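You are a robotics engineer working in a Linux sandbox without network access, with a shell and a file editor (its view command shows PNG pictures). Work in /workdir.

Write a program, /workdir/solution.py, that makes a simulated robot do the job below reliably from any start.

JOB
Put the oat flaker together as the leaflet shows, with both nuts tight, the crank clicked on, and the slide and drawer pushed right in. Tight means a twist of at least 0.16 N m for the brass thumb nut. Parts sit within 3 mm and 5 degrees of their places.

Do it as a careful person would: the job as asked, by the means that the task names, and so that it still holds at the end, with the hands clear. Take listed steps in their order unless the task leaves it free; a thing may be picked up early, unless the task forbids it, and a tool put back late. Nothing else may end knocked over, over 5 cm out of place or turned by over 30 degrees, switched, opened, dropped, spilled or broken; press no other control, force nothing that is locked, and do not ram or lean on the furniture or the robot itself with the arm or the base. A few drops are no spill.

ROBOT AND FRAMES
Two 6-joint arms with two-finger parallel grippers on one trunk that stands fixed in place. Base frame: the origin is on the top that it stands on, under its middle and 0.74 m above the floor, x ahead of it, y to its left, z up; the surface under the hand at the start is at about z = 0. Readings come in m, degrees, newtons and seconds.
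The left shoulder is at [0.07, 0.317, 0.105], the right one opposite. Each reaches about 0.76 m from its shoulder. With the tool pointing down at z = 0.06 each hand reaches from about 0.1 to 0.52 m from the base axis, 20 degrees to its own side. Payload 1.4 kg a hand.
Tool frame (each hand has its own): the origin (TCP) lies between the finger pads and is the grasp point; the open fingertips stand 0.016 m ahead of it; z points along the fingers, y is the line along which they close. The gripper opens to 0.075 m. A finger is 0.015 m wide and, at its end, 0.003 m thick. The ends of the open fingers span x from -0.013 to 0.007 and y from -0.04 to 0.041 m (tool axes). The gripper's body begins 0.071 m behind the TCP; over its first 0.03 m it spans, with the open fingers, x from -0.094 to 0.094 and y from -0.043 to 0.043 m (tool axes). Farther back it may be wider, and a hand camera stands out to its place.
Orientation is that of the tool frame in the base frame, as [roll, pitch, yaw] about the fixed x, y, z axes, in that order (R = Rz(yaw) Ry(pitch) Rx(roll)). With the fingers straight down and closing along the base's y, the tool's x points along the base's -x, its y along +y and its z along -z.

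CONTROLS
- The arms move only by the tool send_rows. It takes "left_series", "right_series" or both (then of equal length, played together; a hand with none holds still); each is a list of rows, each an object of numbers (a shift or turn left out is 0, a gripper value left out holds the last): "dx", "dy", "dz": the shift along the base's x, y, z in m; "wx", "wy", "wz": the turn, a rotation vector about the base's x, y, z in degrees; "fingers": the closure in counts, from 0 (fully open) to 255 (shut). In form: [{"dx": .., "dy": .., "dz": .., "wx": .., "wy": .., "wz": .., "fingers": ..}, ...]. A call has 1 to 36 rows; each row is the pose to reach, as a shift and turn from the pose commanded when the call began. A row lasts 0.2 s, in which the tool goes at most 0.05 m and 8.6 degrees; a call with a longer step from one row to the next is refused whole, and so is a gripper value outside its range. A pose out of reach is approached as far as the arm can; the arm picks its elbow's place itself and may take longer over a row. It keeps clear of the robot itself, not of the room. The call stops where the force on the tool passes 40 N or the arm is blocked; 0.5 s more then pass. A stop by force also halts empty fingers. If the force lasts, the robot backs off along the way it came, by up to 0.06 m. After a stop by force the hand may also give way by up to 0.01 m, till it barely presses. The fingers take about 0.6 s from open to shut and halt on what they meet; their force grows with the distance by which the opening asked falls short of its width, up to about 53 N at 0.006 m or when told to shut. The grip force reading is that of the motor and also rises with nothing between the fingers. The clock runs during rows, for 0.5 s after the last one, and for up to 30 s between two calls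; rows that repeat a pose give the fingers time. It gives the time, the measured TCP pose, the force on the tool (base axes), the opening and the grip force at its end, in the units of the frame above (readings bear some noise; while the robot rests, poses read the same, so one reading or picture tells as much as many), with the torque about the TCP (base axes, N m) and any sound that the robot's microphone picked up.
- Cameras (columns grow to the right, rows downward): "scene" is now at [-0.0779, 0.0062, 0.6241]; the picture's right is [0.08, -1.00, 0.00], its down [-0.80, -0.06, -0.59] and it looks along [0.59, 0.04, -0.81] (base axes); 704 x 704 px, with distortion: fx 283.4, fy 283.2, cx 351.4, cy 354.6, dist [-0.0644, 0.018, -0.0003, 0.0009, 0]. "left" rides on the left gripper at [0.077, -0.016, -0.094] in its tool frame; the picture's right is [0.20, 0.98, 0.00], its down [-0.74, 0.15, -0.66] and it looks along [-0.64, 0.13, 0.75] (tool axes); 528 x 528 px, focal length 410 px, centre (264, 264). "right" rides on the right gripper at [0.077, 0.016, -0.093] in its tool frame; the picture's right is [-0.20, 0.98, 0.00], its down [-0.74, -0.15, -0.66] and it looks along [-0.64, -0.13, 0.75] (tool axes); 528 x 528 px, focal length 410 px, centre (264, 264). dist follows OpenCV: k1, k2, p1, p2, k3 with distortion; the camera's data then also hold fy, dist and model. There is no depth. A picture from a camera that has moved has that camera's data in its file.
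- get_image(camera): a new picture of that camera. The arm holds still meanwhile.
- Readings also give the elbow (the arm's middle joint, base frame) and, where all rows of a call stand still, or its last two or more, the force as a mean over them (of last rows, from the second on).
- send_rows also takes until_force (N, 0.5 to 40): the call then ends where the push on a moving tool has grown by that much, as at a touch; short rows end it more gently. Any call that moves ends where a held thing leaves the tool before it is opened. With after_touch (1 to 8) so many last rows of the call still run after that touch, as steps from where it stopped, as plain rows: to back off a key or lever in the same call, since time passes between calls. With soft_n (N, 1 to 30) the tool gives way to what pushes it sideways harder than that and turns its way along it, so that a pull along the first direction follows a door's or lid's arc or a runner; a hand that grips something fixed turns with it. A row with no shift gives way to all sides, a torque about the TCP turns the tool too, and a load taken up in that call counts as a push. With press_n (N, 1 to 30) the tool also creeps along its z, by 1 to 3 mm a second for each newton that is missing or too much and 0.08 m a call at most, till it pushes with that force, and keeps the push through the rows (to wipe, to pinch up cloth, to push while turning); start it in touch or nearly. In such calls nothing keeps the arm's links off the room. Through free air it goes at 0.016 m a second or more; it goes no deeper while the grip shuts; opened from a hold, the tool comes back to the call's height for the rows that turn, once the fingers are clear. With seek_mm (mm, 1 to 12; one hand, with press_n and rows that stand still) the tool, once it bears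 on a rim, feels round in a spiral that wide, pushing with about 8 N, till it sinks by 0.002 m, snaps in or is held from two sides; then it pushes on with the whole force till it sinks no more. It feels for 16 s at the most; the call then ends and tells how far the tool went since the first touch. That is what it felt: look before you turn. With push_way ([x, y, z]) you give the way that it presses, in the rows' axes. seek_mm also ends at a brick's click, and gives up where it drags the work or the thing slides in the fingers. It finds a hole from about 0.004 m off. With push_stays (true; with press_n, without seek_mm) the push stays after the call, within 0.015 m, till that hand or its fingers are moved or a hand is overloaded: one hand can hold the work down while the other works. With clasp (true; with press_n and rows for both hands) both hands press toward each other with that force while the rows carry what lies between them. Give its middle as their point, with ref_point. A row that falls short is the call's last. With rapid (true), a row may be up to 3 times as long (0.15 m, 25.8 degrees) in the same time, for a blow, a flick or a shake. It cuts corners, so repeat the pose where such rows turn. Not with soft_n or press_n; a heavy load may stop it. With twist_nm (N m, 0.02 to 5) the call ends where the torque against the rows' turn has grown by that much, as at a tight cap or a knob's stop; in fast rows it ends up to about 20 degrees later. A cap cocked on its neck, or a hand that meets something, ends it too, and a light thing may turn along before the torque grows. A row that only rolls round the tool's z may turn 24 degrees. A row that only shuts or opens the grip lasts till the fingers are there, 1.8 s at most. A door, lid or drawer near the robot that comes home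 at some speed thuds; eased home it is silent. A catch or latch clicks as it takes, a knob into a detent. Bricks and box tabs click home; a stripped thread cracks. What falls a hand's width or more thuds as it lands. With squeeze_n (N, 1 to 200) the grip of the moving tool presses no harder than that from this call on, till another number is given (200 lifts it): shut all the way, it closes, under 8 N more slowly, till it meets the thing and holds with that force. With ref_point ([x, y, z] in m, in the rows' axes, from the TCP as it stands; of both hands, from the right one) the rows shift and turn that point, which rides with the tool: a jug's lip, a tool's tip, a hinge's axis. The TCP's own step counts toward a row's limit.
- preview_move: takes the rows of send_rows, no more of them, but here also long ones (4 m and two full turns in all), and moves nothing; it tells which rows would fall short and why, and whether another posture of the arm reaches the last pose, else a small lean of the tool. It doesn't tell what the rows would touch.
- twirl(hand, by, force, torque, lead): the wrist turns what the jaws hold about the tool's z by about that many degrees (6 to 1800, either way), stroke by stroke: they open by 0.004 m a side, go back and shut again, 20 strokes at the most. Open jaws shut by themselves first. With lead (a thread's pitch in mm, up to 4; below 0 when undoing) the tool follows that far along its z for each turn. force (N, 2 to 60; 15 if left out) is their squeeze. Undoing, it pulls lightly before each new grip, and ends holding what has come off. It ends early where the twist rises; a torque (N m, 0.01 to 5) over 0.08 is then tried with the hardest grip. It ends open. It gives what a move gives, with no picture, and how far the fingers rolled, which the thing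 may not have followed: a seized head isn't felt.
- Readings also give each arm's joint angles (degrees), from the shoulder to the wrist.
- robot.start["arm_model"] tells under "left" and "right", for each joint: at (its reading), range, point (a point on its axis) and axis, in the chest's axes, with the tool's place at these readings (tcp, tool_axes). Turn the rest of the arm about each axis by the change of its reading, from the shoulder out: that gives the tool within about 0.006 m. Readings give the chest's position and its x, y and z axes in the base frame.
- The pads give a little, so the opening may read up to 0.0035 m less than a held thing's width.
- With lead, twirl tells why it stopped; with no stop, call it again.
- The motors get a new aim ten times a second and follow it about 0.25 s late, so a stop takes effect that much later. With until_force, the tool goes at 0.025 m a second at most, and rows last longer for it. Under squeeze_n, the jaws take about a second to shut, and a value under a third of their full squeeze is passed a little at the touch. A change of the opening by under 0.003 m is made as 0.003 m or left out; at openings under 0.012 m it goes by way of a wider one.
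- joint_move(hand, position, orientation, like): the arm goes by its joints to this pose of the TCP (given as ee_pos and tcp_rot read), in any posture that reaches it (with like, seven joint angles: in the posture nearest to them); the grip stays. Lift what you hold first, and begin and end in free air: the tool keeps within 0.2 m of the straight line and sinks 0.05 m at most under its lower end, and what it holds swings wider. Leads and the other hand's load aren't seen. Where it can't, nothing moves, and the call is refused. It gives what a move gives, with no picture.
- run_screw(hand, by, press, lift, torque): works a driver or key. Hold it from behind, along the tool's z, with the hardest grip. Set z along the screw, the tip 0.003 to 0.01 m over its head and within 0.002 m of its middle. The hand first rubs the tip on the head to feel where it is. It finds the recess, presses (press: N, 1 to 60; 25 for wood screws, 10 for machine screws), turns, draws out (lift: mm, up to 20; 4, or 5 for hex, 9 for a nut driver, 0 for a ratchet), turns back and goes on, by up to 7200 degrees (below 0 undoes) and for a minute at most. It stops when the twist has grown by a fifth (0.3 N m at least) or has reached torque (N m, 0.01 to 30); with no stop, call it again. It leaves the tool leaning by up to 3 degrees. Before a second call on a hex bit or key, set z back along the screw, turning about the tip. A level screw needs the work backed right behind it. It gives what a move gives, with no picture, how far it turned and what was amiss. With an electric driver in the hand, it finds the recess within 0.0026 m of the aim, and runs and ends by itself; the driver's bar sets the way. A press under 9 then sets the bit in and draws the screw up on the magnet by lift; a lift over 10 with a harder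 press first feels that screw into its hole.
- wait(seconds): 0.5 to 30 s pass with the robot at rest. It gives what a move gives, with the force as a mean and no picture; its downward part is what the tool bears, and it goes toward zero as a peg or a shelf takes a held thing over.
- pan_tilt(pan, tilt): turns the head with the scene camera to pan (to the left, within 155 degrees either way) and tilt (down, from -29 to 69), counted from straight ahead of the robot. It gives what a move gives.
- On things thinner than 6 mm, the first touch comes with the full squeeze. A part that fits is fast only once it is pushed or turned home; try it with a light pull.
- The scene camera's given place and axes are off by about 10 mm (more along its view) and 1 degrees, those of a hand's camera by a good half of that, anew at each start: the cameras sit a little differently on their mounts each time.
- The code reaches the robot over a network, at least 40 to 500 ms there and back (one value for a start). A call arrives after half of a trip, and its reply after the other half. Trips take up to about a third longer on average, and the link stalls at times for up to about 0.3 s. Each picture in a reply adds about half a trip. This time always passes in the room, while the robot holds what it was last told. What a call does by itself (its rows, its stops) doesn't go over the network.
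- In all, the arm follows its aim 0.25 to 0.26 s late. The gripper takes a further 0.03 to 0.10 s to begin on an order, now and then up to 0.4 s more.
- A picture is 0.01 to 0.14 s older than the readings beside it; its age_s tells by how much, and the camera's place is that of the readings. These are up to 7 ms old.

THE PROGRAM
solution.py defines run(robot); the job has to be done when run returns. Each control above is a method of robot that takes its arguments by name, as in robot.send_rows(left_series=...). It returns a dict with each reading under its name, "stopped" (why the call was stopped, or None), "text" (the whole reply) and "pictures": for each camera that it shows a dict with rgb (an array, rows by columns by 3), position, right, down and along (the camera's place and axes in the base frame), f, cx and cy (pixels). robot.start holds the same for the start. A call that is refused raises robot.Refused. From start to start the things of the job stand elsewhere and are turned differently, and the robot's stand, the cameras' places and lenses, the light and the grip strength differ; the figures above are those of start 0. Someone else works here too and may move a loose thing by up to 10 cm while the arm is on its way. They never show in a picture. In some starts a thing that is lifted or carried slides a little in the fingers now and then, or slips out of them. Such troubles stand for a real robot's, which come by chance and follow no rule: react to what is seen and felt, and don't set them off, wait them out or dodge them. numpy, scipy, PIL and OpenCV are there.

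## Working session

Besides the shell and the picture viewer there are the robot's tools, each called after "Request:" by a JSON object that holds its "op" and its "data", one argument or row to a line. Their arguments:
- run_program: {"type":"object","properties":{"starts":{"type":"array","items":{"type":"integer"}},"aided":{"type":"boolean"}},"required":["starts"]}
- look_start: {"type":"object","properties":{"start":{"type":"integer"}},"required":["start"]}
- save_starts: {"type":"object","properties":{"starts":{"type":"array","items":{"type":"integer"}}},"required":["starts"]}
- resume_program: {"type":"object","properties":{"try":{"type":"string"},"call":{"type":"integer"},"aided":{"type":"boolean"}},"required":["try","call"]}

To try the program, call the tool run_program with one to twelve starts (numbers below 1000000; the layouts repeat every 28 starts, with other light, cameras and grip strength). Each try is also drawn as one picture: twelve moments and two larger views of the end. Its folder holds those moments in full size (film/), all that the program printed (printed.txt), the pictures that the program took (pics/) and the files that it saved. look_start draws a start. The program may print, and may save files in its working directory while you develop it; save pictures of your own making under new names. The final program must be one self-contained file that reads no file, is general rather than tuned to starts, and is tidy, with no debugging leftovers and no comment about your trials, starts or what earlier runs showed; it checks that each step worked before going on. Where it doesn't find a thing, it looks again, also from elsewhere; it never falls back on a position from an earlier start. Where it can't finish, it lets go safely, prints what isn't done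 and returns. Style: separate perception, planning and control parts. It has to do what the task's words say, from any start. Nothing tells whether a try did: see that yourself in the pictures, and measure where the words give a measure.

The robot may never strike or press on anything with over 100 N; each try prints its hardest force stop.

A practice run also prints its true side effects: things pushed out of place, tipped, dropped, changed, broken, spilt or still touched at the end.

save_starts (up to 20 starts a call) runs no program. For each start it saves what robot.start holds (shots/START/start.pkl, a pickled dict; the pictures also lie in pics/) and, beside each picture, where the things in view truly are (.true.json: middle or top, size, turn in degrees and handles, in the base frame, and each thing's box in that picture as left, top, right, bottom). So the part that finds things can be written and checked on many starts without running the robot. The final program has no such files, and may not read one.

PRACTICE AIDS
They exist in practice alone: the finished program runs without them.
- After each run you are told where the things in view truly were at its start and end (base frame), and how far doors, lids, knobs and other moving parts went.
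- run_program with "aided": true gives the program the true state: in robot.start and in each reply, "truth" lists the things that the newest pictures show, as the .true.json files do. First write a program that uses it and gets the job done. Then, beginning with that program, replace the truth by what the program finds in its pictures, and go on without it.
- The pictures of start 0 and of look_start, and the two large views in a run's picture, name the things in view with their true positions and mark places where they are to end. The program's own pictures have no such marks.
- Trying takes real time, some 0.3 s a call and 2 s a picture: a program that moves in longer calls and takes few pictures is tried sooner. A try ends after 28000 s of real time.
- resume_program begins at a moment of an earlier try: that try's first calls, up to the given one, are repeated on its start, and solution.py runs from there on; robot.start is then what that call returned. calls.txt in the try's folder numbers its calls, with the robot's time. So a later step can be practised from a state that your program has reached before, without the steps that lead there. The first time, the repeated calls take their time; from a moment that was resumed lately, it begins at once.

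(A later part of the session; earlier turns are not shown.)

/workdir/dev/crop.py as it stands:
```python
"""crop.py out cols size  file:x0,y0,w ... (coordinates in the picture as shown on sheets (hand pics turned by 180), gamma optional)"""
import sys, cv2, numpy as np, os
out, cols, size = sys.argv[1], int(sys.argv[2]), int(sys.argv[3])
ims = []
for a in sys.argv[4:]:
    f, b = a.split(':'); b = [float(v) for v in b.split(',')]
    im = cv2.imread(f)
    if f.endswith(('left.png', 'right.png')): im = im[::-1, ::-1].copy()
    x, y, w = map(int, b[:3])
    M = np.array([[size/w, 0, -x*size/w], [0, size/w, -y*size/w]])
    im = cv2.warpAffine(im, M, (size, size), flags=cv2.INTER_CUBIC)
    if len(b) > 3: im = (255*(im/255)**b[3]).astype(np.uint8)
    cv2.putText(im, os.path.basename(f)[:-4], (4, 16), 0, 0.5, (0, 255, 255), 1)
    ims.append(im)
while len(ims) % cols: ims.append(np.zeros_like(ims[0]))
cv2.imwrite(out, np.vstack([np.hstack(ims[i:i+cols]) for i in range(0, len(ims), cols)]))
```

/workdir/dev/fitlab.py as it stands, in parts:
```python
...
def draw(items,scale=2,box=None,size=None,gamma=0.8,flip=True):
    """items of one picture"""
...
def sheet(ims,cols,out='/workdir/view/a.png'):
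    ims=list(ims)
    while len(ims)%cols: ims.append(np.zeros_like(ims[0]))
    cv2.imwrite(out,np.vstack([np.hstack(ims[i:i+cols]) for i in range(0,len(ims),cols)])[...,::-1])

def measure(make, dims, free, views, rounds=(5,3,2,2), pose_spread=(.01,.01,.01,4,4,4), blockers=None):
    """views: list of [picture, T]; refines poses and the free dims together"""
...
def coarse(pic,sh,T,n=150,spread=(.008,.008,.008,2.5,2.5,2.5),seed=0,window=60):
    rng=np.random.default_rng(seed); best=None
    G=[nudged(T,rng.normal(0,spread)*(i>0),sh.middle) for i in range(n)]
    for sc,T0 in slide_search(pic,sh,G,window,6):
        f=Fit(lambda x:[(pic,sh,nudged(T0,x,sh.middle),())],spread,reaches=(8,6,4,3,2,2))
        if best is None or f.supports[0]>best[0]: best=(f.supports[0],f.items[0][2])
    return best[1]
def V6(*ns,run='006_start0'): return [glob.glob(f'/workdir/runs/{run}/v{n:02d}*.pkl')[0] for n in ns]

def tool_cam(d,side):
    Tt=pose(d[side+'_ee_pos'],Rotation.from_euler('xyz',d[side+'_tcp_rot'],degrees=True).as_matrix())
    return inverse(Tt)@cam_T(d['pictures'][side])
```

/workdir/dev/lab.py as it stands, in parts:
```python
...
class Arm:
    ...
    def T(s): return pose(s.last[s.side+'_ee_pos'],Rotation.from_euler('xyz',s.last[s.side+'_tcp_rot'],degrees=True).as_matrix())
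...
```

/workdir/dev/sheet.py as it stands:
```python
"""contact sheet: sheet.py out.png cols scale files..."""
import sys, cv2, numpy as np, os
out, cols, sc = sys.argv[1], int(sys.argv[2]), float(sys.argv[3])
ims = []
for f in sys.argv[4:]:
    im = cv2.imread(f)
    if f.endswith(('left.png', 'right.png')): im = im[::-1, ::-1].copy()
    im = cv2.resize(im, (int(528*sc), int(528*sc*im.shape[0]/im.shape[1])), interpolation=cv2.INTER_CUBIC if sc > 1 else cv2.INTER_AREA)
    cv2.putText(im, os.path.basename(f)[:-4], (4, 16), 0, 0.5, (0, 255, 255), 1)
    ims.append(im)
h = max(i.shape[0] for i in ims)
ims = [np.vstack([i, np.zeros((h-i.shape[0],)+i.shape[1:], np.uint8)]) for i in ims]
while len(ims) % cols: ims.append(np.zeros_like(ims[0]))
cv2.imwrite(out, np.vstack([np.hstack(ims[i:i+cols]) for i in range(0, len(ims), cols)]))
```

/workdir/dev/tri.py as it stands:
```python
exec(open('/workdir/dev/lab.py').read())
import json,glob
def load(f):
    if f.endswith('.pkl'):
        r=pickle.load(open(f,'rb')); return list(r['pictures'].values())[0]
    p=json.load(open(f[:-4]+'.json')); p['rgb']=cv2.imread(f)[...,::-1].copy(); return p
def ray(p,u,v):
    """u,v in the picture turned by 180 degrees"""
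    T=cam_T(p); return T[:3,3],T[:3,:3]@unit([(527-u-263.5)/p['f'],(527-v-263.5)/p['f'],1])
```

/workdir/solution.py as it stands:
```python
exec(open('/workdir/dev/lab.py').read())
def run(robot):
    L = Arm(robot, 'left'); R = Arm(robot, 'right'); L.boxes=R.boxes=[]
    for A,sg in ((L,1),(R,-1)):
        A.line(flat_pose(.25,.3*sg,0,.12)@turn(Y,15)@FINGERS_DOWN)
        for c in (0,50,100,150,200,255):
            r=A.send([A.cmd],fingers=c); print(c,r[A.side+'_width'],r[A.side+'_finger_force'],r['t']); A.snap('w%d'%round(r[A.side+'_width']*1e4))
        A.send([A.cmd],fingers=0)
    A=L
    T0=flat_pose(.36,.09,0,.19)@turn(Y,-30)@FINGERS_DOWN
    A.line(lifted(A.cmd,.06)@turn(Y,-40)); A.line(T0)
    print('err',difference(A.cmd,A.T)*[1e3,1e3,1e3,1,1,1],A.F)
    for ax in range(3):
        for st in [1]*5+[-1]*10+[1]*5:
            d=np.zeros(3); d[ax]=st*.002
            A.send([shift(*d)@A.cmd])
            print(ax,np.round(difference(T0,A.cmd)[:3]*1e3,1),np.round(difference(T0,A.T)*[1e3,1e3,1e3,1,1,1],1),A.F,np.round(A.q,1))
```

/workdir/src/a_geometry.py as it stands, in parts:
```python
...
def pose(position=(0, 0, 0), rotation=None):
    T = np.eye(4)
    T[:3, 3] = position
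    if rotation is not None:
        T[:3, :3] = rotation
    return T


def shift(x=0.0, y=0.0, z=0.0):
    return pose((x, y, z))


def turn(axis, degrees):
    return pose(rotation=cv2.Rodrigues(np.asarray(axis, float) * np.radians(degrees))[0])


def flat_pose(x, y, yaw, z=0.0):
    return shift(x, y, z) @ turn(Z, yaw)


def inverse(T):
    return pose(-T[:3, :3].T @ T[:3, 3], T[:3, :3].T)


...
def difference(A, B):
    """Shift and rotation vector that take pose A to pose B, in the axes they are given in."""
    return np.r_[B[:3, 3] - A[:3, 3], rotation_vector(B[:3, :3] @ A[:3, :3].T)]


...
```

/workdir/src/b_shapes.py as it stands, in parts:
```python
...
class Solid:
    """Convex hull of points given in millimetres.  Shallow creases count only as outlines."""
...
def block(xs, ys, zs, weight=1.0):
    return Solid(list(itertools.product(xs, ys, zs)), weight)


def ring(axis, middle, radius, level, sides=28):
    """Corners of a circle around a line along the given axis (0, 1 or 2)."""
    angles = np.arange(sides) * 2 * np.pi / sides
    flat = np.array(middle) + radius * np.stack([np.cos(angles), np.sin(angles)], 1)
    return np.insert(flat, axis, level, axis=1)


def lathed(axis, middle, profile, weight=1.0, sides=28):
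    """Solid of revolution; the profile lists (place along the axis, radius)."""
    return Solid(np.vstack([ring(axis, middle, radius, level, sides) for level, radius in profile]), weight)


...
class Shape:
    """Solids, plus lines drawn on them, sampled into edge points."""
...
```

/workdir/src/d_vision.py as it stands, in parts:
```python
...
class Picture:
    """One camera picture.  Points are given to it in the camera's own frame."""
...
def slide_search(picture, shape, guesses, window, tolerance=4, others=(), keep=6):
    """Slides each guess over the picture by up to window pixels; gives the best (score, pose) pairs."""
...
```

View /workdir/view/a.png

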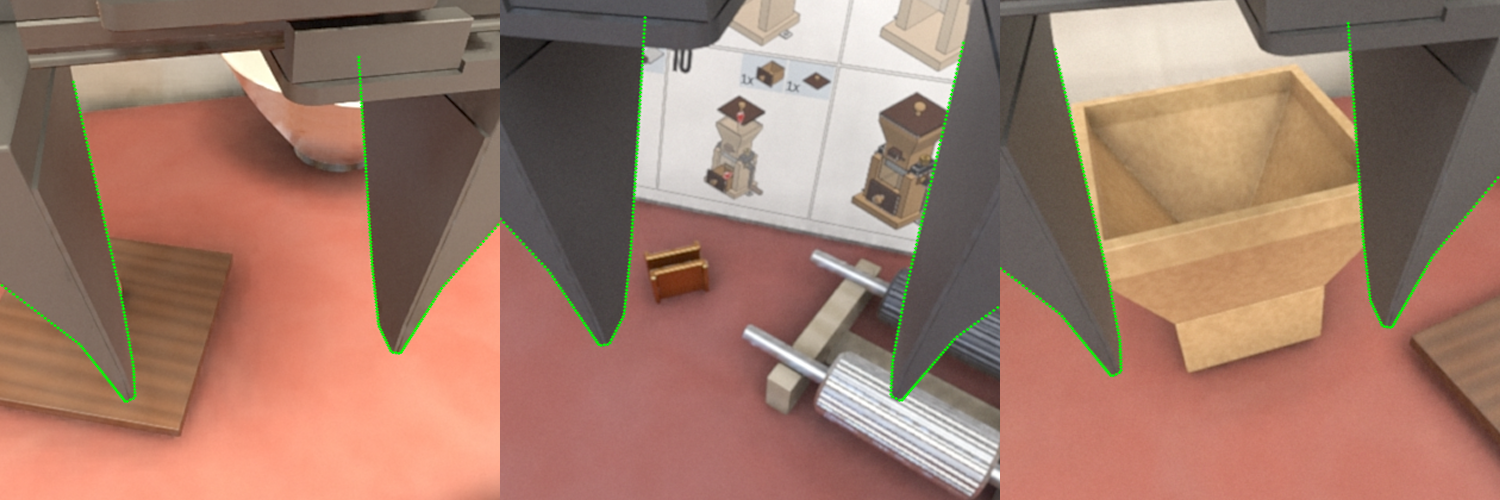

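```bash
cd /workdir
cat >> dev/fitlab.py <<'EOF'
OUT=np.array([(-57.9,2.86,-43.8),(-16.65,0.05,1.85),(-4.2,0.05,15.6),(6.1,0.05,15.65),(6.85,2.7,16),(7,7.55,-11.6),(7.1,22.9,-48.8)])
def finger_solids(w):
    S=[]
    for s in (1,-1):
        for pts in ([*OUT[1:6],(-4.2,2.7,15.6),(-28,1,-11.6),(-28,5,-11.6),(7,0.5,-11.6)],[(-28,1,-11.6),(-28,5,-11.6),(7,0.5,-11.6),OUT[5],(7.2,31,-68),(7.2,2.5,-68),(-80,3,-68),(-80,14,-68)]):
            S.append(Solid((np.array(pts)+[0,w*500,0])*[1,s,1],0))
    return S+[block((-94,8),(-48,48),(-100,-66),0)]
_cams={}
def hand_cam(start,side):
    if (start,side) not in _cams:
        d=pickle.load(open(f'/workdir/shots/{start}/start.pkl','rb')); pic=Picture(d['pictures'][side]); T0=inverse(tool_cam(d,side))
        sh=Shape([block((0,1),(0,1),(-200,-199),0)],[(OUT+[0,37.5,0])*[1,s,1] for s in (1,-1)],spacing=0.001)
        rng=np.random.default_rng(0); sp=np.array([.004,.004,.008,.5,.5,.5])
        G=[pose(rng.normal(0,sp[:3]*1.3))@T0 for _ in range(300)]
        fits=[Fit(lambda x:[(pic,sh,pose(x[:3])@turn(x[3:],1)@T0,())],sp,np.r_[(T@inverse(T0))[:3,3],0,0,0],reaches=(12,8,5,3,2)) for _,T in slide_search(pic,sh,G,8,6)]
        f=max(fits,key=lambda f:f.supports[0]); _cams[start,side]=f.items[0][2]
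    return _cams[start,side]
def view(f,start=0,w=.075):
    side='left' if 'left' in f else 'right'
    pic=Picture(load(f)); pic.blockers=[(Shape(finger_solids(w),[[(0,0,0),(0,0,1)]]),hand_cam(start,side),0.001)]
    d=pickle.load(open(f'/workdir/shots/{start}/start.pkl','rb'))
    pic.read_pose=pic.read_pose@inverse(tool_cam(d,side))@inverse(hand_cam(start,side))
    return pic
EOF
cat > /tmp/t.py <<'EOF'
exec(open('/workdir/dev/fitlab.py').read())
def make(a,yo,H,s1,s2,B,bf,bb,bw,d,S,g1,g2,gd,G,wb,wb2,W,sr):
    S_=[block((-bf,bb),(-bw,bw),(0,B)),block((wb,wb2),(-40,40),(B,W))]
    for sy in (1,-1):
        ys=(40*sy,yo*sy)
        S_+=[block((-a,a),ys,(B,G)),block((-s2,s2),ys,(G,H-d)),block((-s1,s1),ys,(H-d,H)),rod(2,(0,sy*(40+yo)/2),sr,(H,S))]
        for sx in (1,-1):
            S_+=[block((sx*s2,sx*g1),ys,(G,H)),block((sx*g2,sx*a),ys,(G,H)),block((sx*g1,sx*g2),((40+gd)*sy,yo*sy),(G,H))]
    return Shape(S_)
D,fs,Ts=pickle.load(open('/tmp/frame.pkl','rb')); D.pop('Hm'); D['wb2']=51
D['B']+=0; sh=make(**D); V=[]
F=flat_pose(.353,.05,1.5)
for f in fs:
    pic=view(f); V.append([pic,coarse(pic,sh,inverse(pic.read_pose)@F)])
D,sh=measure(make,D,list(D),V,rounds=(8,8,6,6,5,4,4,3,3,2,2))
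pickle.dump((D,fs,[v[1] for v in V]),open('/tmp/frame2.pkl','wb'))
for v in V: print(difference(np.eye(4),v[0].read_pose@v[1]))
sheet([draw([(v[0],sh,v[1],())],size=500) for v in [V[i] for i in (0,5,6)]],3)
EOF
python3 /tmp/t.py
```

```text
a=50.85(0.03), yo=64.16(0.03), H=131.29(0.11), s1=7.17(0.03), s2=24.51(0.03), B=16.64(0.08), bf=76.68(0.05), bb=60.67(0.10), bw=76.63(0.05), d=23.14(0.06), S=158.78(0.15), g1=36.40(0.04), g2=41.23(0.04), gd=4.97(0.08), G=78.53(0.18), wb=42.48(0.06), wb2=51.02(0.06), W=75.84(0.11), sr=2.84(0.03)
support [0.86, 0.82, 0.84, 0.87, 0.82, 0.81, 0.78, 0.89, 0.85, 0.85]
[ 0.3515  0.0336  0.0137 -3.3783 -2.2367  1.588 ]
[ 0.3456  0.031   0.0119 -4.0291 -1.9287  1.3987]
[ 0.3593  0.0452  0.0081 -0.7967 -2.8139  2.0151]
[ 0.3525  0.0617  0.0022  0.7602 -1.1309  1.2951]
[ 0.3522  0.0409  0.0122 -2.2309 -2.1419  1.4309]
[ 0.3525  0.0393  0.0173 -2.8921 -2.5809  1.9961]
[ 0.3447  0.0317  0.0186 -4.7477 -2.5605  1.9315]
[ 0.3491  0.0572 -0.0038  1.1999 -1.3508  0.723 ]
[ 0.3508  0.0611  0.0013  0.7654 -1.4644  1.3835]
[ 0.3548  0.0602  0.003   0.8324 -1.7031  0.7277]
```

View /workdir/view/a.png

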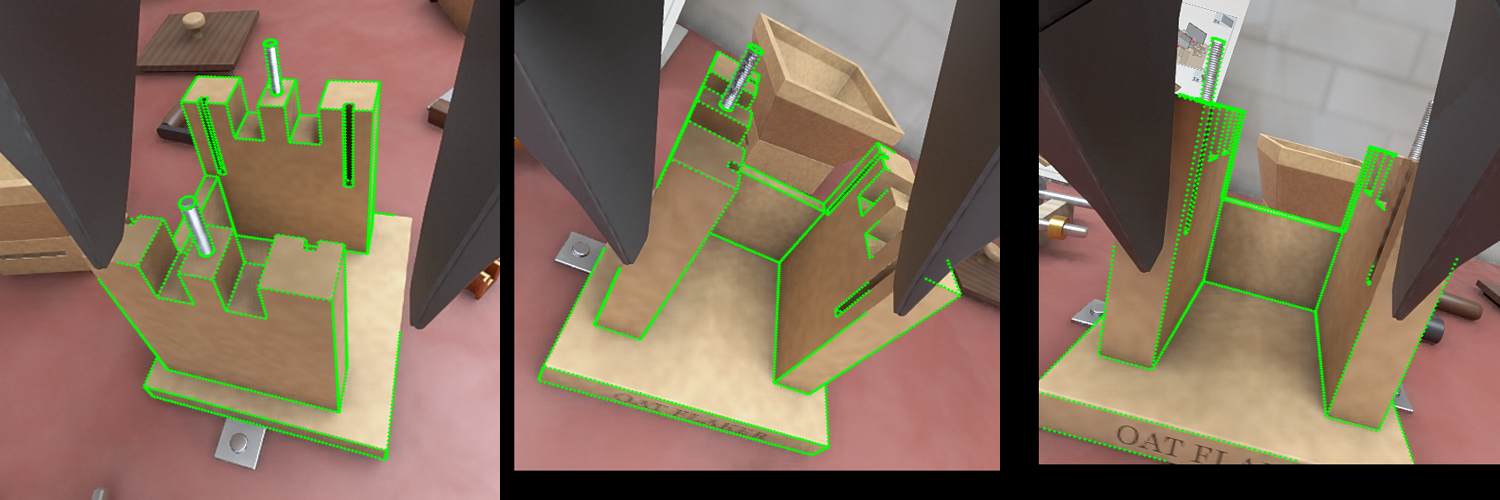

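```bash
cd /workdir; P=runs/006_start0; python3 dev/crop.py view/a.png 4 440 $P/v10_bush_left.png:210,215,100,0.7 $P/v11_bush_left.png:220,210,110,0.7 $P/v12_bush_left.png:230,220,110,0.7 $P/v13_bush_left.png:205,178,120,0.7 $P/v08_clamp_left.png:180,180,175,0.55 $P/v07_roller_left.png:185,205,100,0.7 $P/v21_crank_right.png:150,130,250,0.6 $P/v22_crank_right.png:150,170,225,0.6 $P/v26_nut_right.png:220,212,95,0.8 $P/v21_crank_right.png:130,40,190,0.6 $P/v23_slide_right.png:160,185,215,0.7 $P/v06_roller_left.png:350,60,150,0.7
```

```text
(no output)
```

View /workdir/view/a.png

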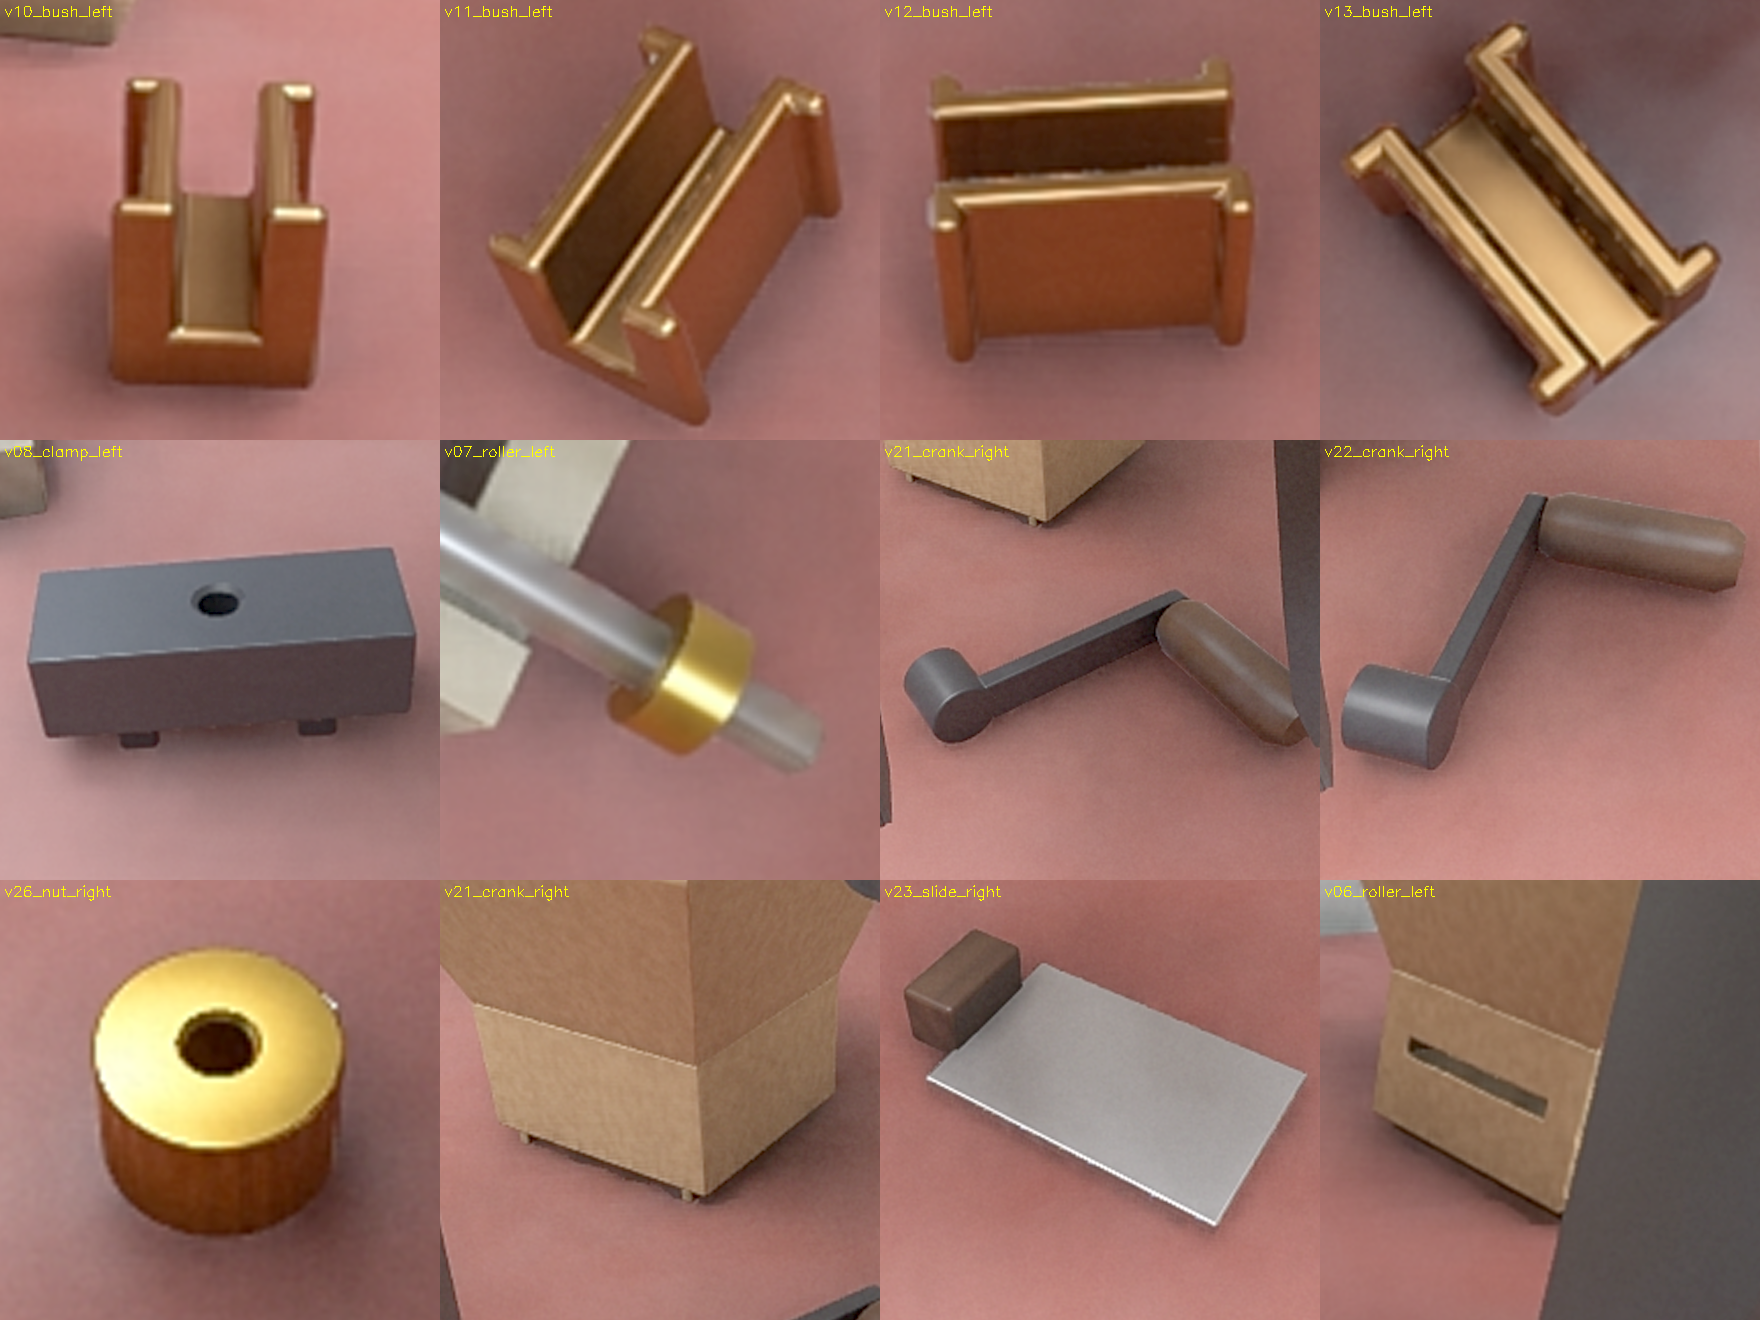

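```bash
cd /workdir && cat > /tmp/m.py <<'EOF'
exec(open('/workdir/dev/fitlab.py').read())
import sys
def circle(axis,mid,r,lv): c=ring(axis,mid,r,lv); return np.vstack([c,c[:1]])
def rect_x(x,ys,zs): return [(x,ys[0],zs[0]),(x,ys[1],zs[0]),(x,ys[1],zs[1]),(x,ys[0],zs[1]),(x,ys[0],zs[0])]
def bush(c,b,f,fi,fl,H,L):
    S=[block((-c,c),(-L,L),(0,fl))]
    for s in (1,-1):
        S+=[block((s*c,s*b),(-L,L),(0,H))]+[block((s*b,s*f),(t*fi,t*L),(0,H)) for t in (1,-1)]
    return Shape(S,spacing=.001)
def clamp(L,w,h,fx,fw,fl,fh,hr):
    return Shape([block((-L,L),(-w,w),(0,h))]+[block((s*fx-fw,s*fx+fw),(-fl,fl),(-fh,0)) for s in (1,-1)],[circle(2,(0,0),hr,h)],spacing=.001)
def nut(r,h,hr): return Shape([rod(2,(0,0),r,(0,h))],[circle(2,(0,0),hr,h)],spacing=.001)
def roller(r,l,sr,e1,e2,c1,c2,cr): return Shape([rod(1,(0,0),r,(-l,l)),rod(1,(0,0),sr,(-e2,e1)),rod(1,(0,0),cr,(-c1,-c2))])
def sroller(r,l,sr,e1,e2): return Shape([rod(1,(0,0),r,(-l,l)),rod(1,(0,0),sr,(-e2,e1))])
def crank(hr,hl,aw,at,al,hz,gr,gl,g0):
    return Shape([rod(1,(0,0),hr,(-hl,0)),block((-aw,aw),(-hl,-hl+at),(-al,0)),lathed(1,(0,-hz),[(-hl,gr-2),(-hl-g0,gr),(-gl+g0,gr),(-gl,gr-2)])],spacing=.0015)
def hopper(nx,ny,nz,fz,T,R,wall,sw,s0,s1):
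    S=[block((-nx,nx),(-ny,ny),(0,nz)),Solid([*itertools.product((-nx,nx),(-ny,ny),[nz]),*itertools.product((-R,R),(-R,R),[fz])]),block((-R,R),(-R,R),(fz,T))]
    i=R-wall
    return Shape(S,[rect_x(-nx,(-sw,sw),(s0,s1)),[(i,i,T),(i,-i,T),(-i,-i,T),(-i,i,T),(i,i,T)]])
def slide(L,w,t,kl,kw,kh): return Shape([block((0,L),(-w,w),(0.01,t)),block((-kl,0),(-kw,kw),(0,kh))],spacing=.0015)
def drawer(L,w,h,wall,pw,pt,ph,p0,kz,kr,k0,k1,sr):
    S=[block((0,L),(-w,w),(0,4)),block((-pt,0),(-pw,pw),(p0,ph))]+[block((0,L),(s*w,s*(w-wall)),(4,h)) for s in (1,-1)]+[block(xs,(-w+wall,w-wall),(4,h)) for xs in ((0,wall),(L-wall,L))]
    return Shape(S+[rod(0,(0,kz),sr,(-pt,-k0)),lathed(0,(0,kz),[(-k0,kr-3),(-k0-1,kr-1),(-k0-3,kr),(-k1+3,kr),(-k1+1,kr-1),(-k1,kr-3)])])
def lid(R,t,P,pt,kr,k0,k1,sr):
    return Shape([block((-R,R),(-R,R),(0,t)),block((-P,P),(-P,P),(-pt,0)),rod(2,(0,0),sr,(t,k0)),lathed(2,(0,0),[(k0,kr-3),(k0+1,kr-1),(k0+3,kr),(k1-3,kr),(k1-1,kr-1),(k1,kr-3)])])
def guards(w,h,t,d,bx,by,bz):
    return Shape([block((s*d-t,s*d+t),(-w,w),(5,5+h)) for s in (1,-1)]+[block((-bx,bx),(-by,by),(0,bz))])
R5='runs/005_start0/pics/'
def P(x,y,yaw,z=0,dx=0,dy=0): return flat_pose(x,y,yaw+90,z)@shift(dx,dy)
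J={'bush':(bush,dict(c=4.5,b=8,f=11,fi=12.5,fl=5,H=22,L=15.5),'c b f fi fl H',V6(10,11,12,13),P(.25,.19,-81)),
'clamp':(clamp,dict(L=31,w=12,h=16,fx=15.5,fw=3,fl=9,fh=8,hr=3.5),'w h fx fw fl hr',V6(8,9),P(.296,.317,73,.008)),
'nut':(nut,dict(r=11.5,h=16,hr=3.5),'r hr',V6(26,23),P(.139,-.115,0)),
'long':(roller,dict(r=15,l=34,sr=4,e1=80,e2=92,c1=80,c2=73,cr=7.5),'l sr e1 e2 c1 c2 cr',V6(5,6,7)+[R5+'015_left.png'],flat_pose(.386,.261,12,.024)@shift(0,.006)),
'short':(sroller,dict(r=15,l=34,sr=4,e1=80,e2=80),'l sr e1 e2',V6(5,7)+[R5+'015_left.png'],flat_pose(.446,.28,12,.024)),
'crank':(crank,dict(hr=10,hl=18,aw=6,at=5,al=80,hz=72,gr=9,gl=70,g0=4),'hl aw at al hz gr gl',V6(21,22,23),flat_pose(.432,-.078,-9,.01)@turn(Y,-90)),
'hopper':(hopper,dict(nx=35,ny=35,nz=35,fz=92,T=107,R=60,wall=7,sw=26,s0=15,s1=21),'nx ny nz fz T wall sw s0 s1',V6(18,19,20,21,6,2)+[R5+'005_left.png',R5+'012_left.png'],P(.539,.021,-166,.005)),
'slide':(slide,dict(L=78,w=25.5,t=2,kl=16,kw=14,kh=18),'L t kl kw kh',V6(23,24,25),P(.234,-.181,147,0,-.031)),
'drawer':(drawer,dict(L=92,w=38,h=50,wall=4,pw=46,pt=6,ph=57,p0=0.01,kz=30,kr=11,k0=18,k1=28,sr=5),'L w h wall pt ph p0 kz kr k0 k1 sr',V6(27,28,29),P(.227,-.362,21,0,-.032)),
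'lid':(lid,dict(R=61,t=6,P=52,pt=5,kr=11,k0=24,k1=34,sr=5),'t kr k0 k1 sr',V6(30,31,33)+[R5+'000_right.png',R5+'005_left.png'],P(.536,-.271,-86,.005)),
'guards':(guards,dict(w=43.5,h=60,t=2,d=24,bx=36,by=30,bz=18),'t d bx by bz',V6(14,15),flat_pose(.2435,.427,-9))}
ims=[]
for n in sys.argv[1:]:
    mk,D,free,fs,W=J[n]; sh=mk(**D); V=[]
    for f in fs:
        pic=view(f.replace('runs/005_start0/pics/000','shots/0/pics/000')); V.append([pic,coarse(pic,sh,inverse(pic.read_pose)@W,window=70,n=250)])
    print(n); D,sh=measure(mk,D,free.split(),V,rounds=(8,8,6,6,5,4,4,3,3,2,2,2))
    ims+=[draw([(v[0],sh,v[1],())],size=330) for v in V[:6]]
sheet(ims,5)
EOF
python3 /tmp/m.py bush clamp nut long short crank slide
```

```text
bush
c=4.74(0.04), b=7.94(0.04), f=10.83(0.07), fi=13.21(0.07), fl=5.80(0.17), H=20.87(0.18)
support [0.82, 0.75, 0.83, 0.77]
clamp
w=11.98(0.05), h=17.33(0.15), fx=15.74(0.13), fw=3.32(0.13), fl=8.11(0.22), hr=3.49(0.12)
support [0.87, 0.93]
nut
r=12.18(0.25), hr=4.21(0.11)
support [0.91, 0.89]
long
l=33.76(0.12), sr=4.01(0.05), e1=79.26(0.33), e2=92.11(0.65), c1=79.59(0.45), c2=71.49(0.39), cr=7.95(0.10)
support [0.85, 0.74, 0.75, 0.7]
short
l=36.23(0.24), sr=4.12(0.06), e1=83.63(0.47), e2=84.13(0.86)
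support [0.69, 0.79, 0.71]
crank
hl=18.47(0.33), aw=6.69(0.13), at=5.20(0.12), al=77.37(1.07), hz=73.51(1.00), gr=9.34(0.12), gl=72.96(0.89)
support [0.81, 0.75, 0.75]
slide
L=77.54(0.43), t=0.03(0.11), kl=14.95(0.15), kw=14.32(0.09), kh=13.85(0.16)
support [0.91, 0.92, 0.88]
```

View /workdir/view/a.png

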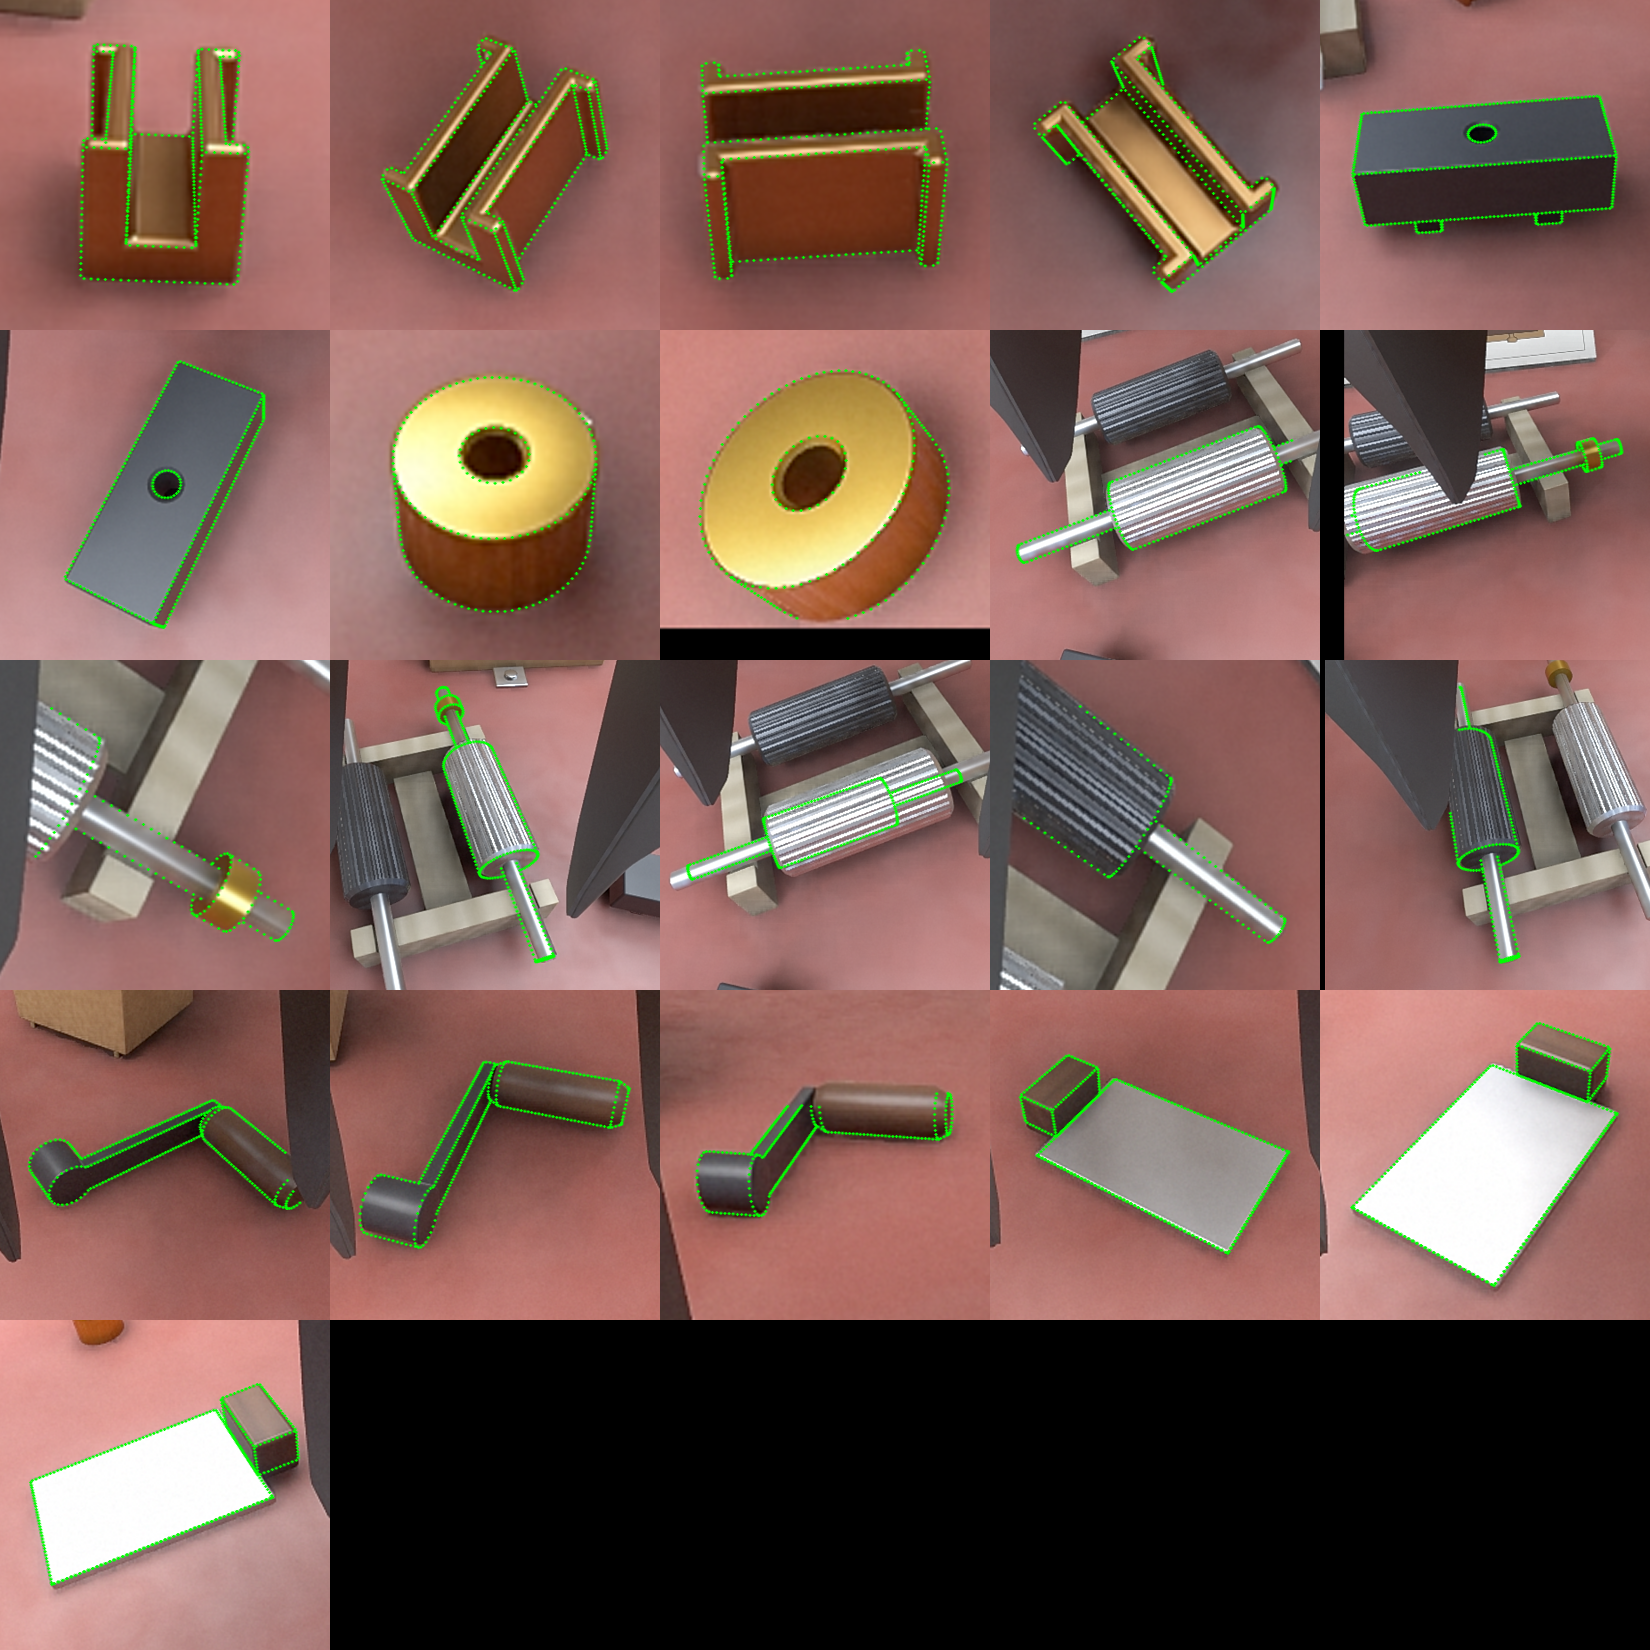

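```bash
cd /workdir && python3 /tmp/m.py hopper drawer lid guards
```

```text
hopper
nx=39.86(0.15), ny=36.65(0.10), nz=38.69(0.17), fz=92.95(0.21), T=106.80(0.23), wall=5.80(0.04), sw=25.06(0.66), s0=19.00(0.22), s1=23.59(0.21)
support [0.71, 0.65, 0.95, 0.82, 0.89, 0.72, 0.87, 0.69]
drawer
L=91.27(0.23), w=38.38(0.10), h=51.43(0.16), wall=4.61(0.05), pt=7.24(0.08), ph=56.59(0.18), p0=-0.16(0.35), kz=29.99(0.23), kr=11.00(0.15), k0=18.23(0.16), k1=29.74(0.17), sr=4.83(0.18)
support [0.83, 0.81, 0.9]
lid
t=6.70(0.12), kr=12.43(0.12), k0=24.14(0.23), k1=32.79(0.19), sr=6.16(0.15)
support [0.61, 0.78, 0.79, 0.74, 0.73]
guards
t=1.89(0.03), d=24.17(0.07), bx=34.99(0.21), by=30.15(0.10), bz=17.68(0.21)
support [0.75, 0.71]
```

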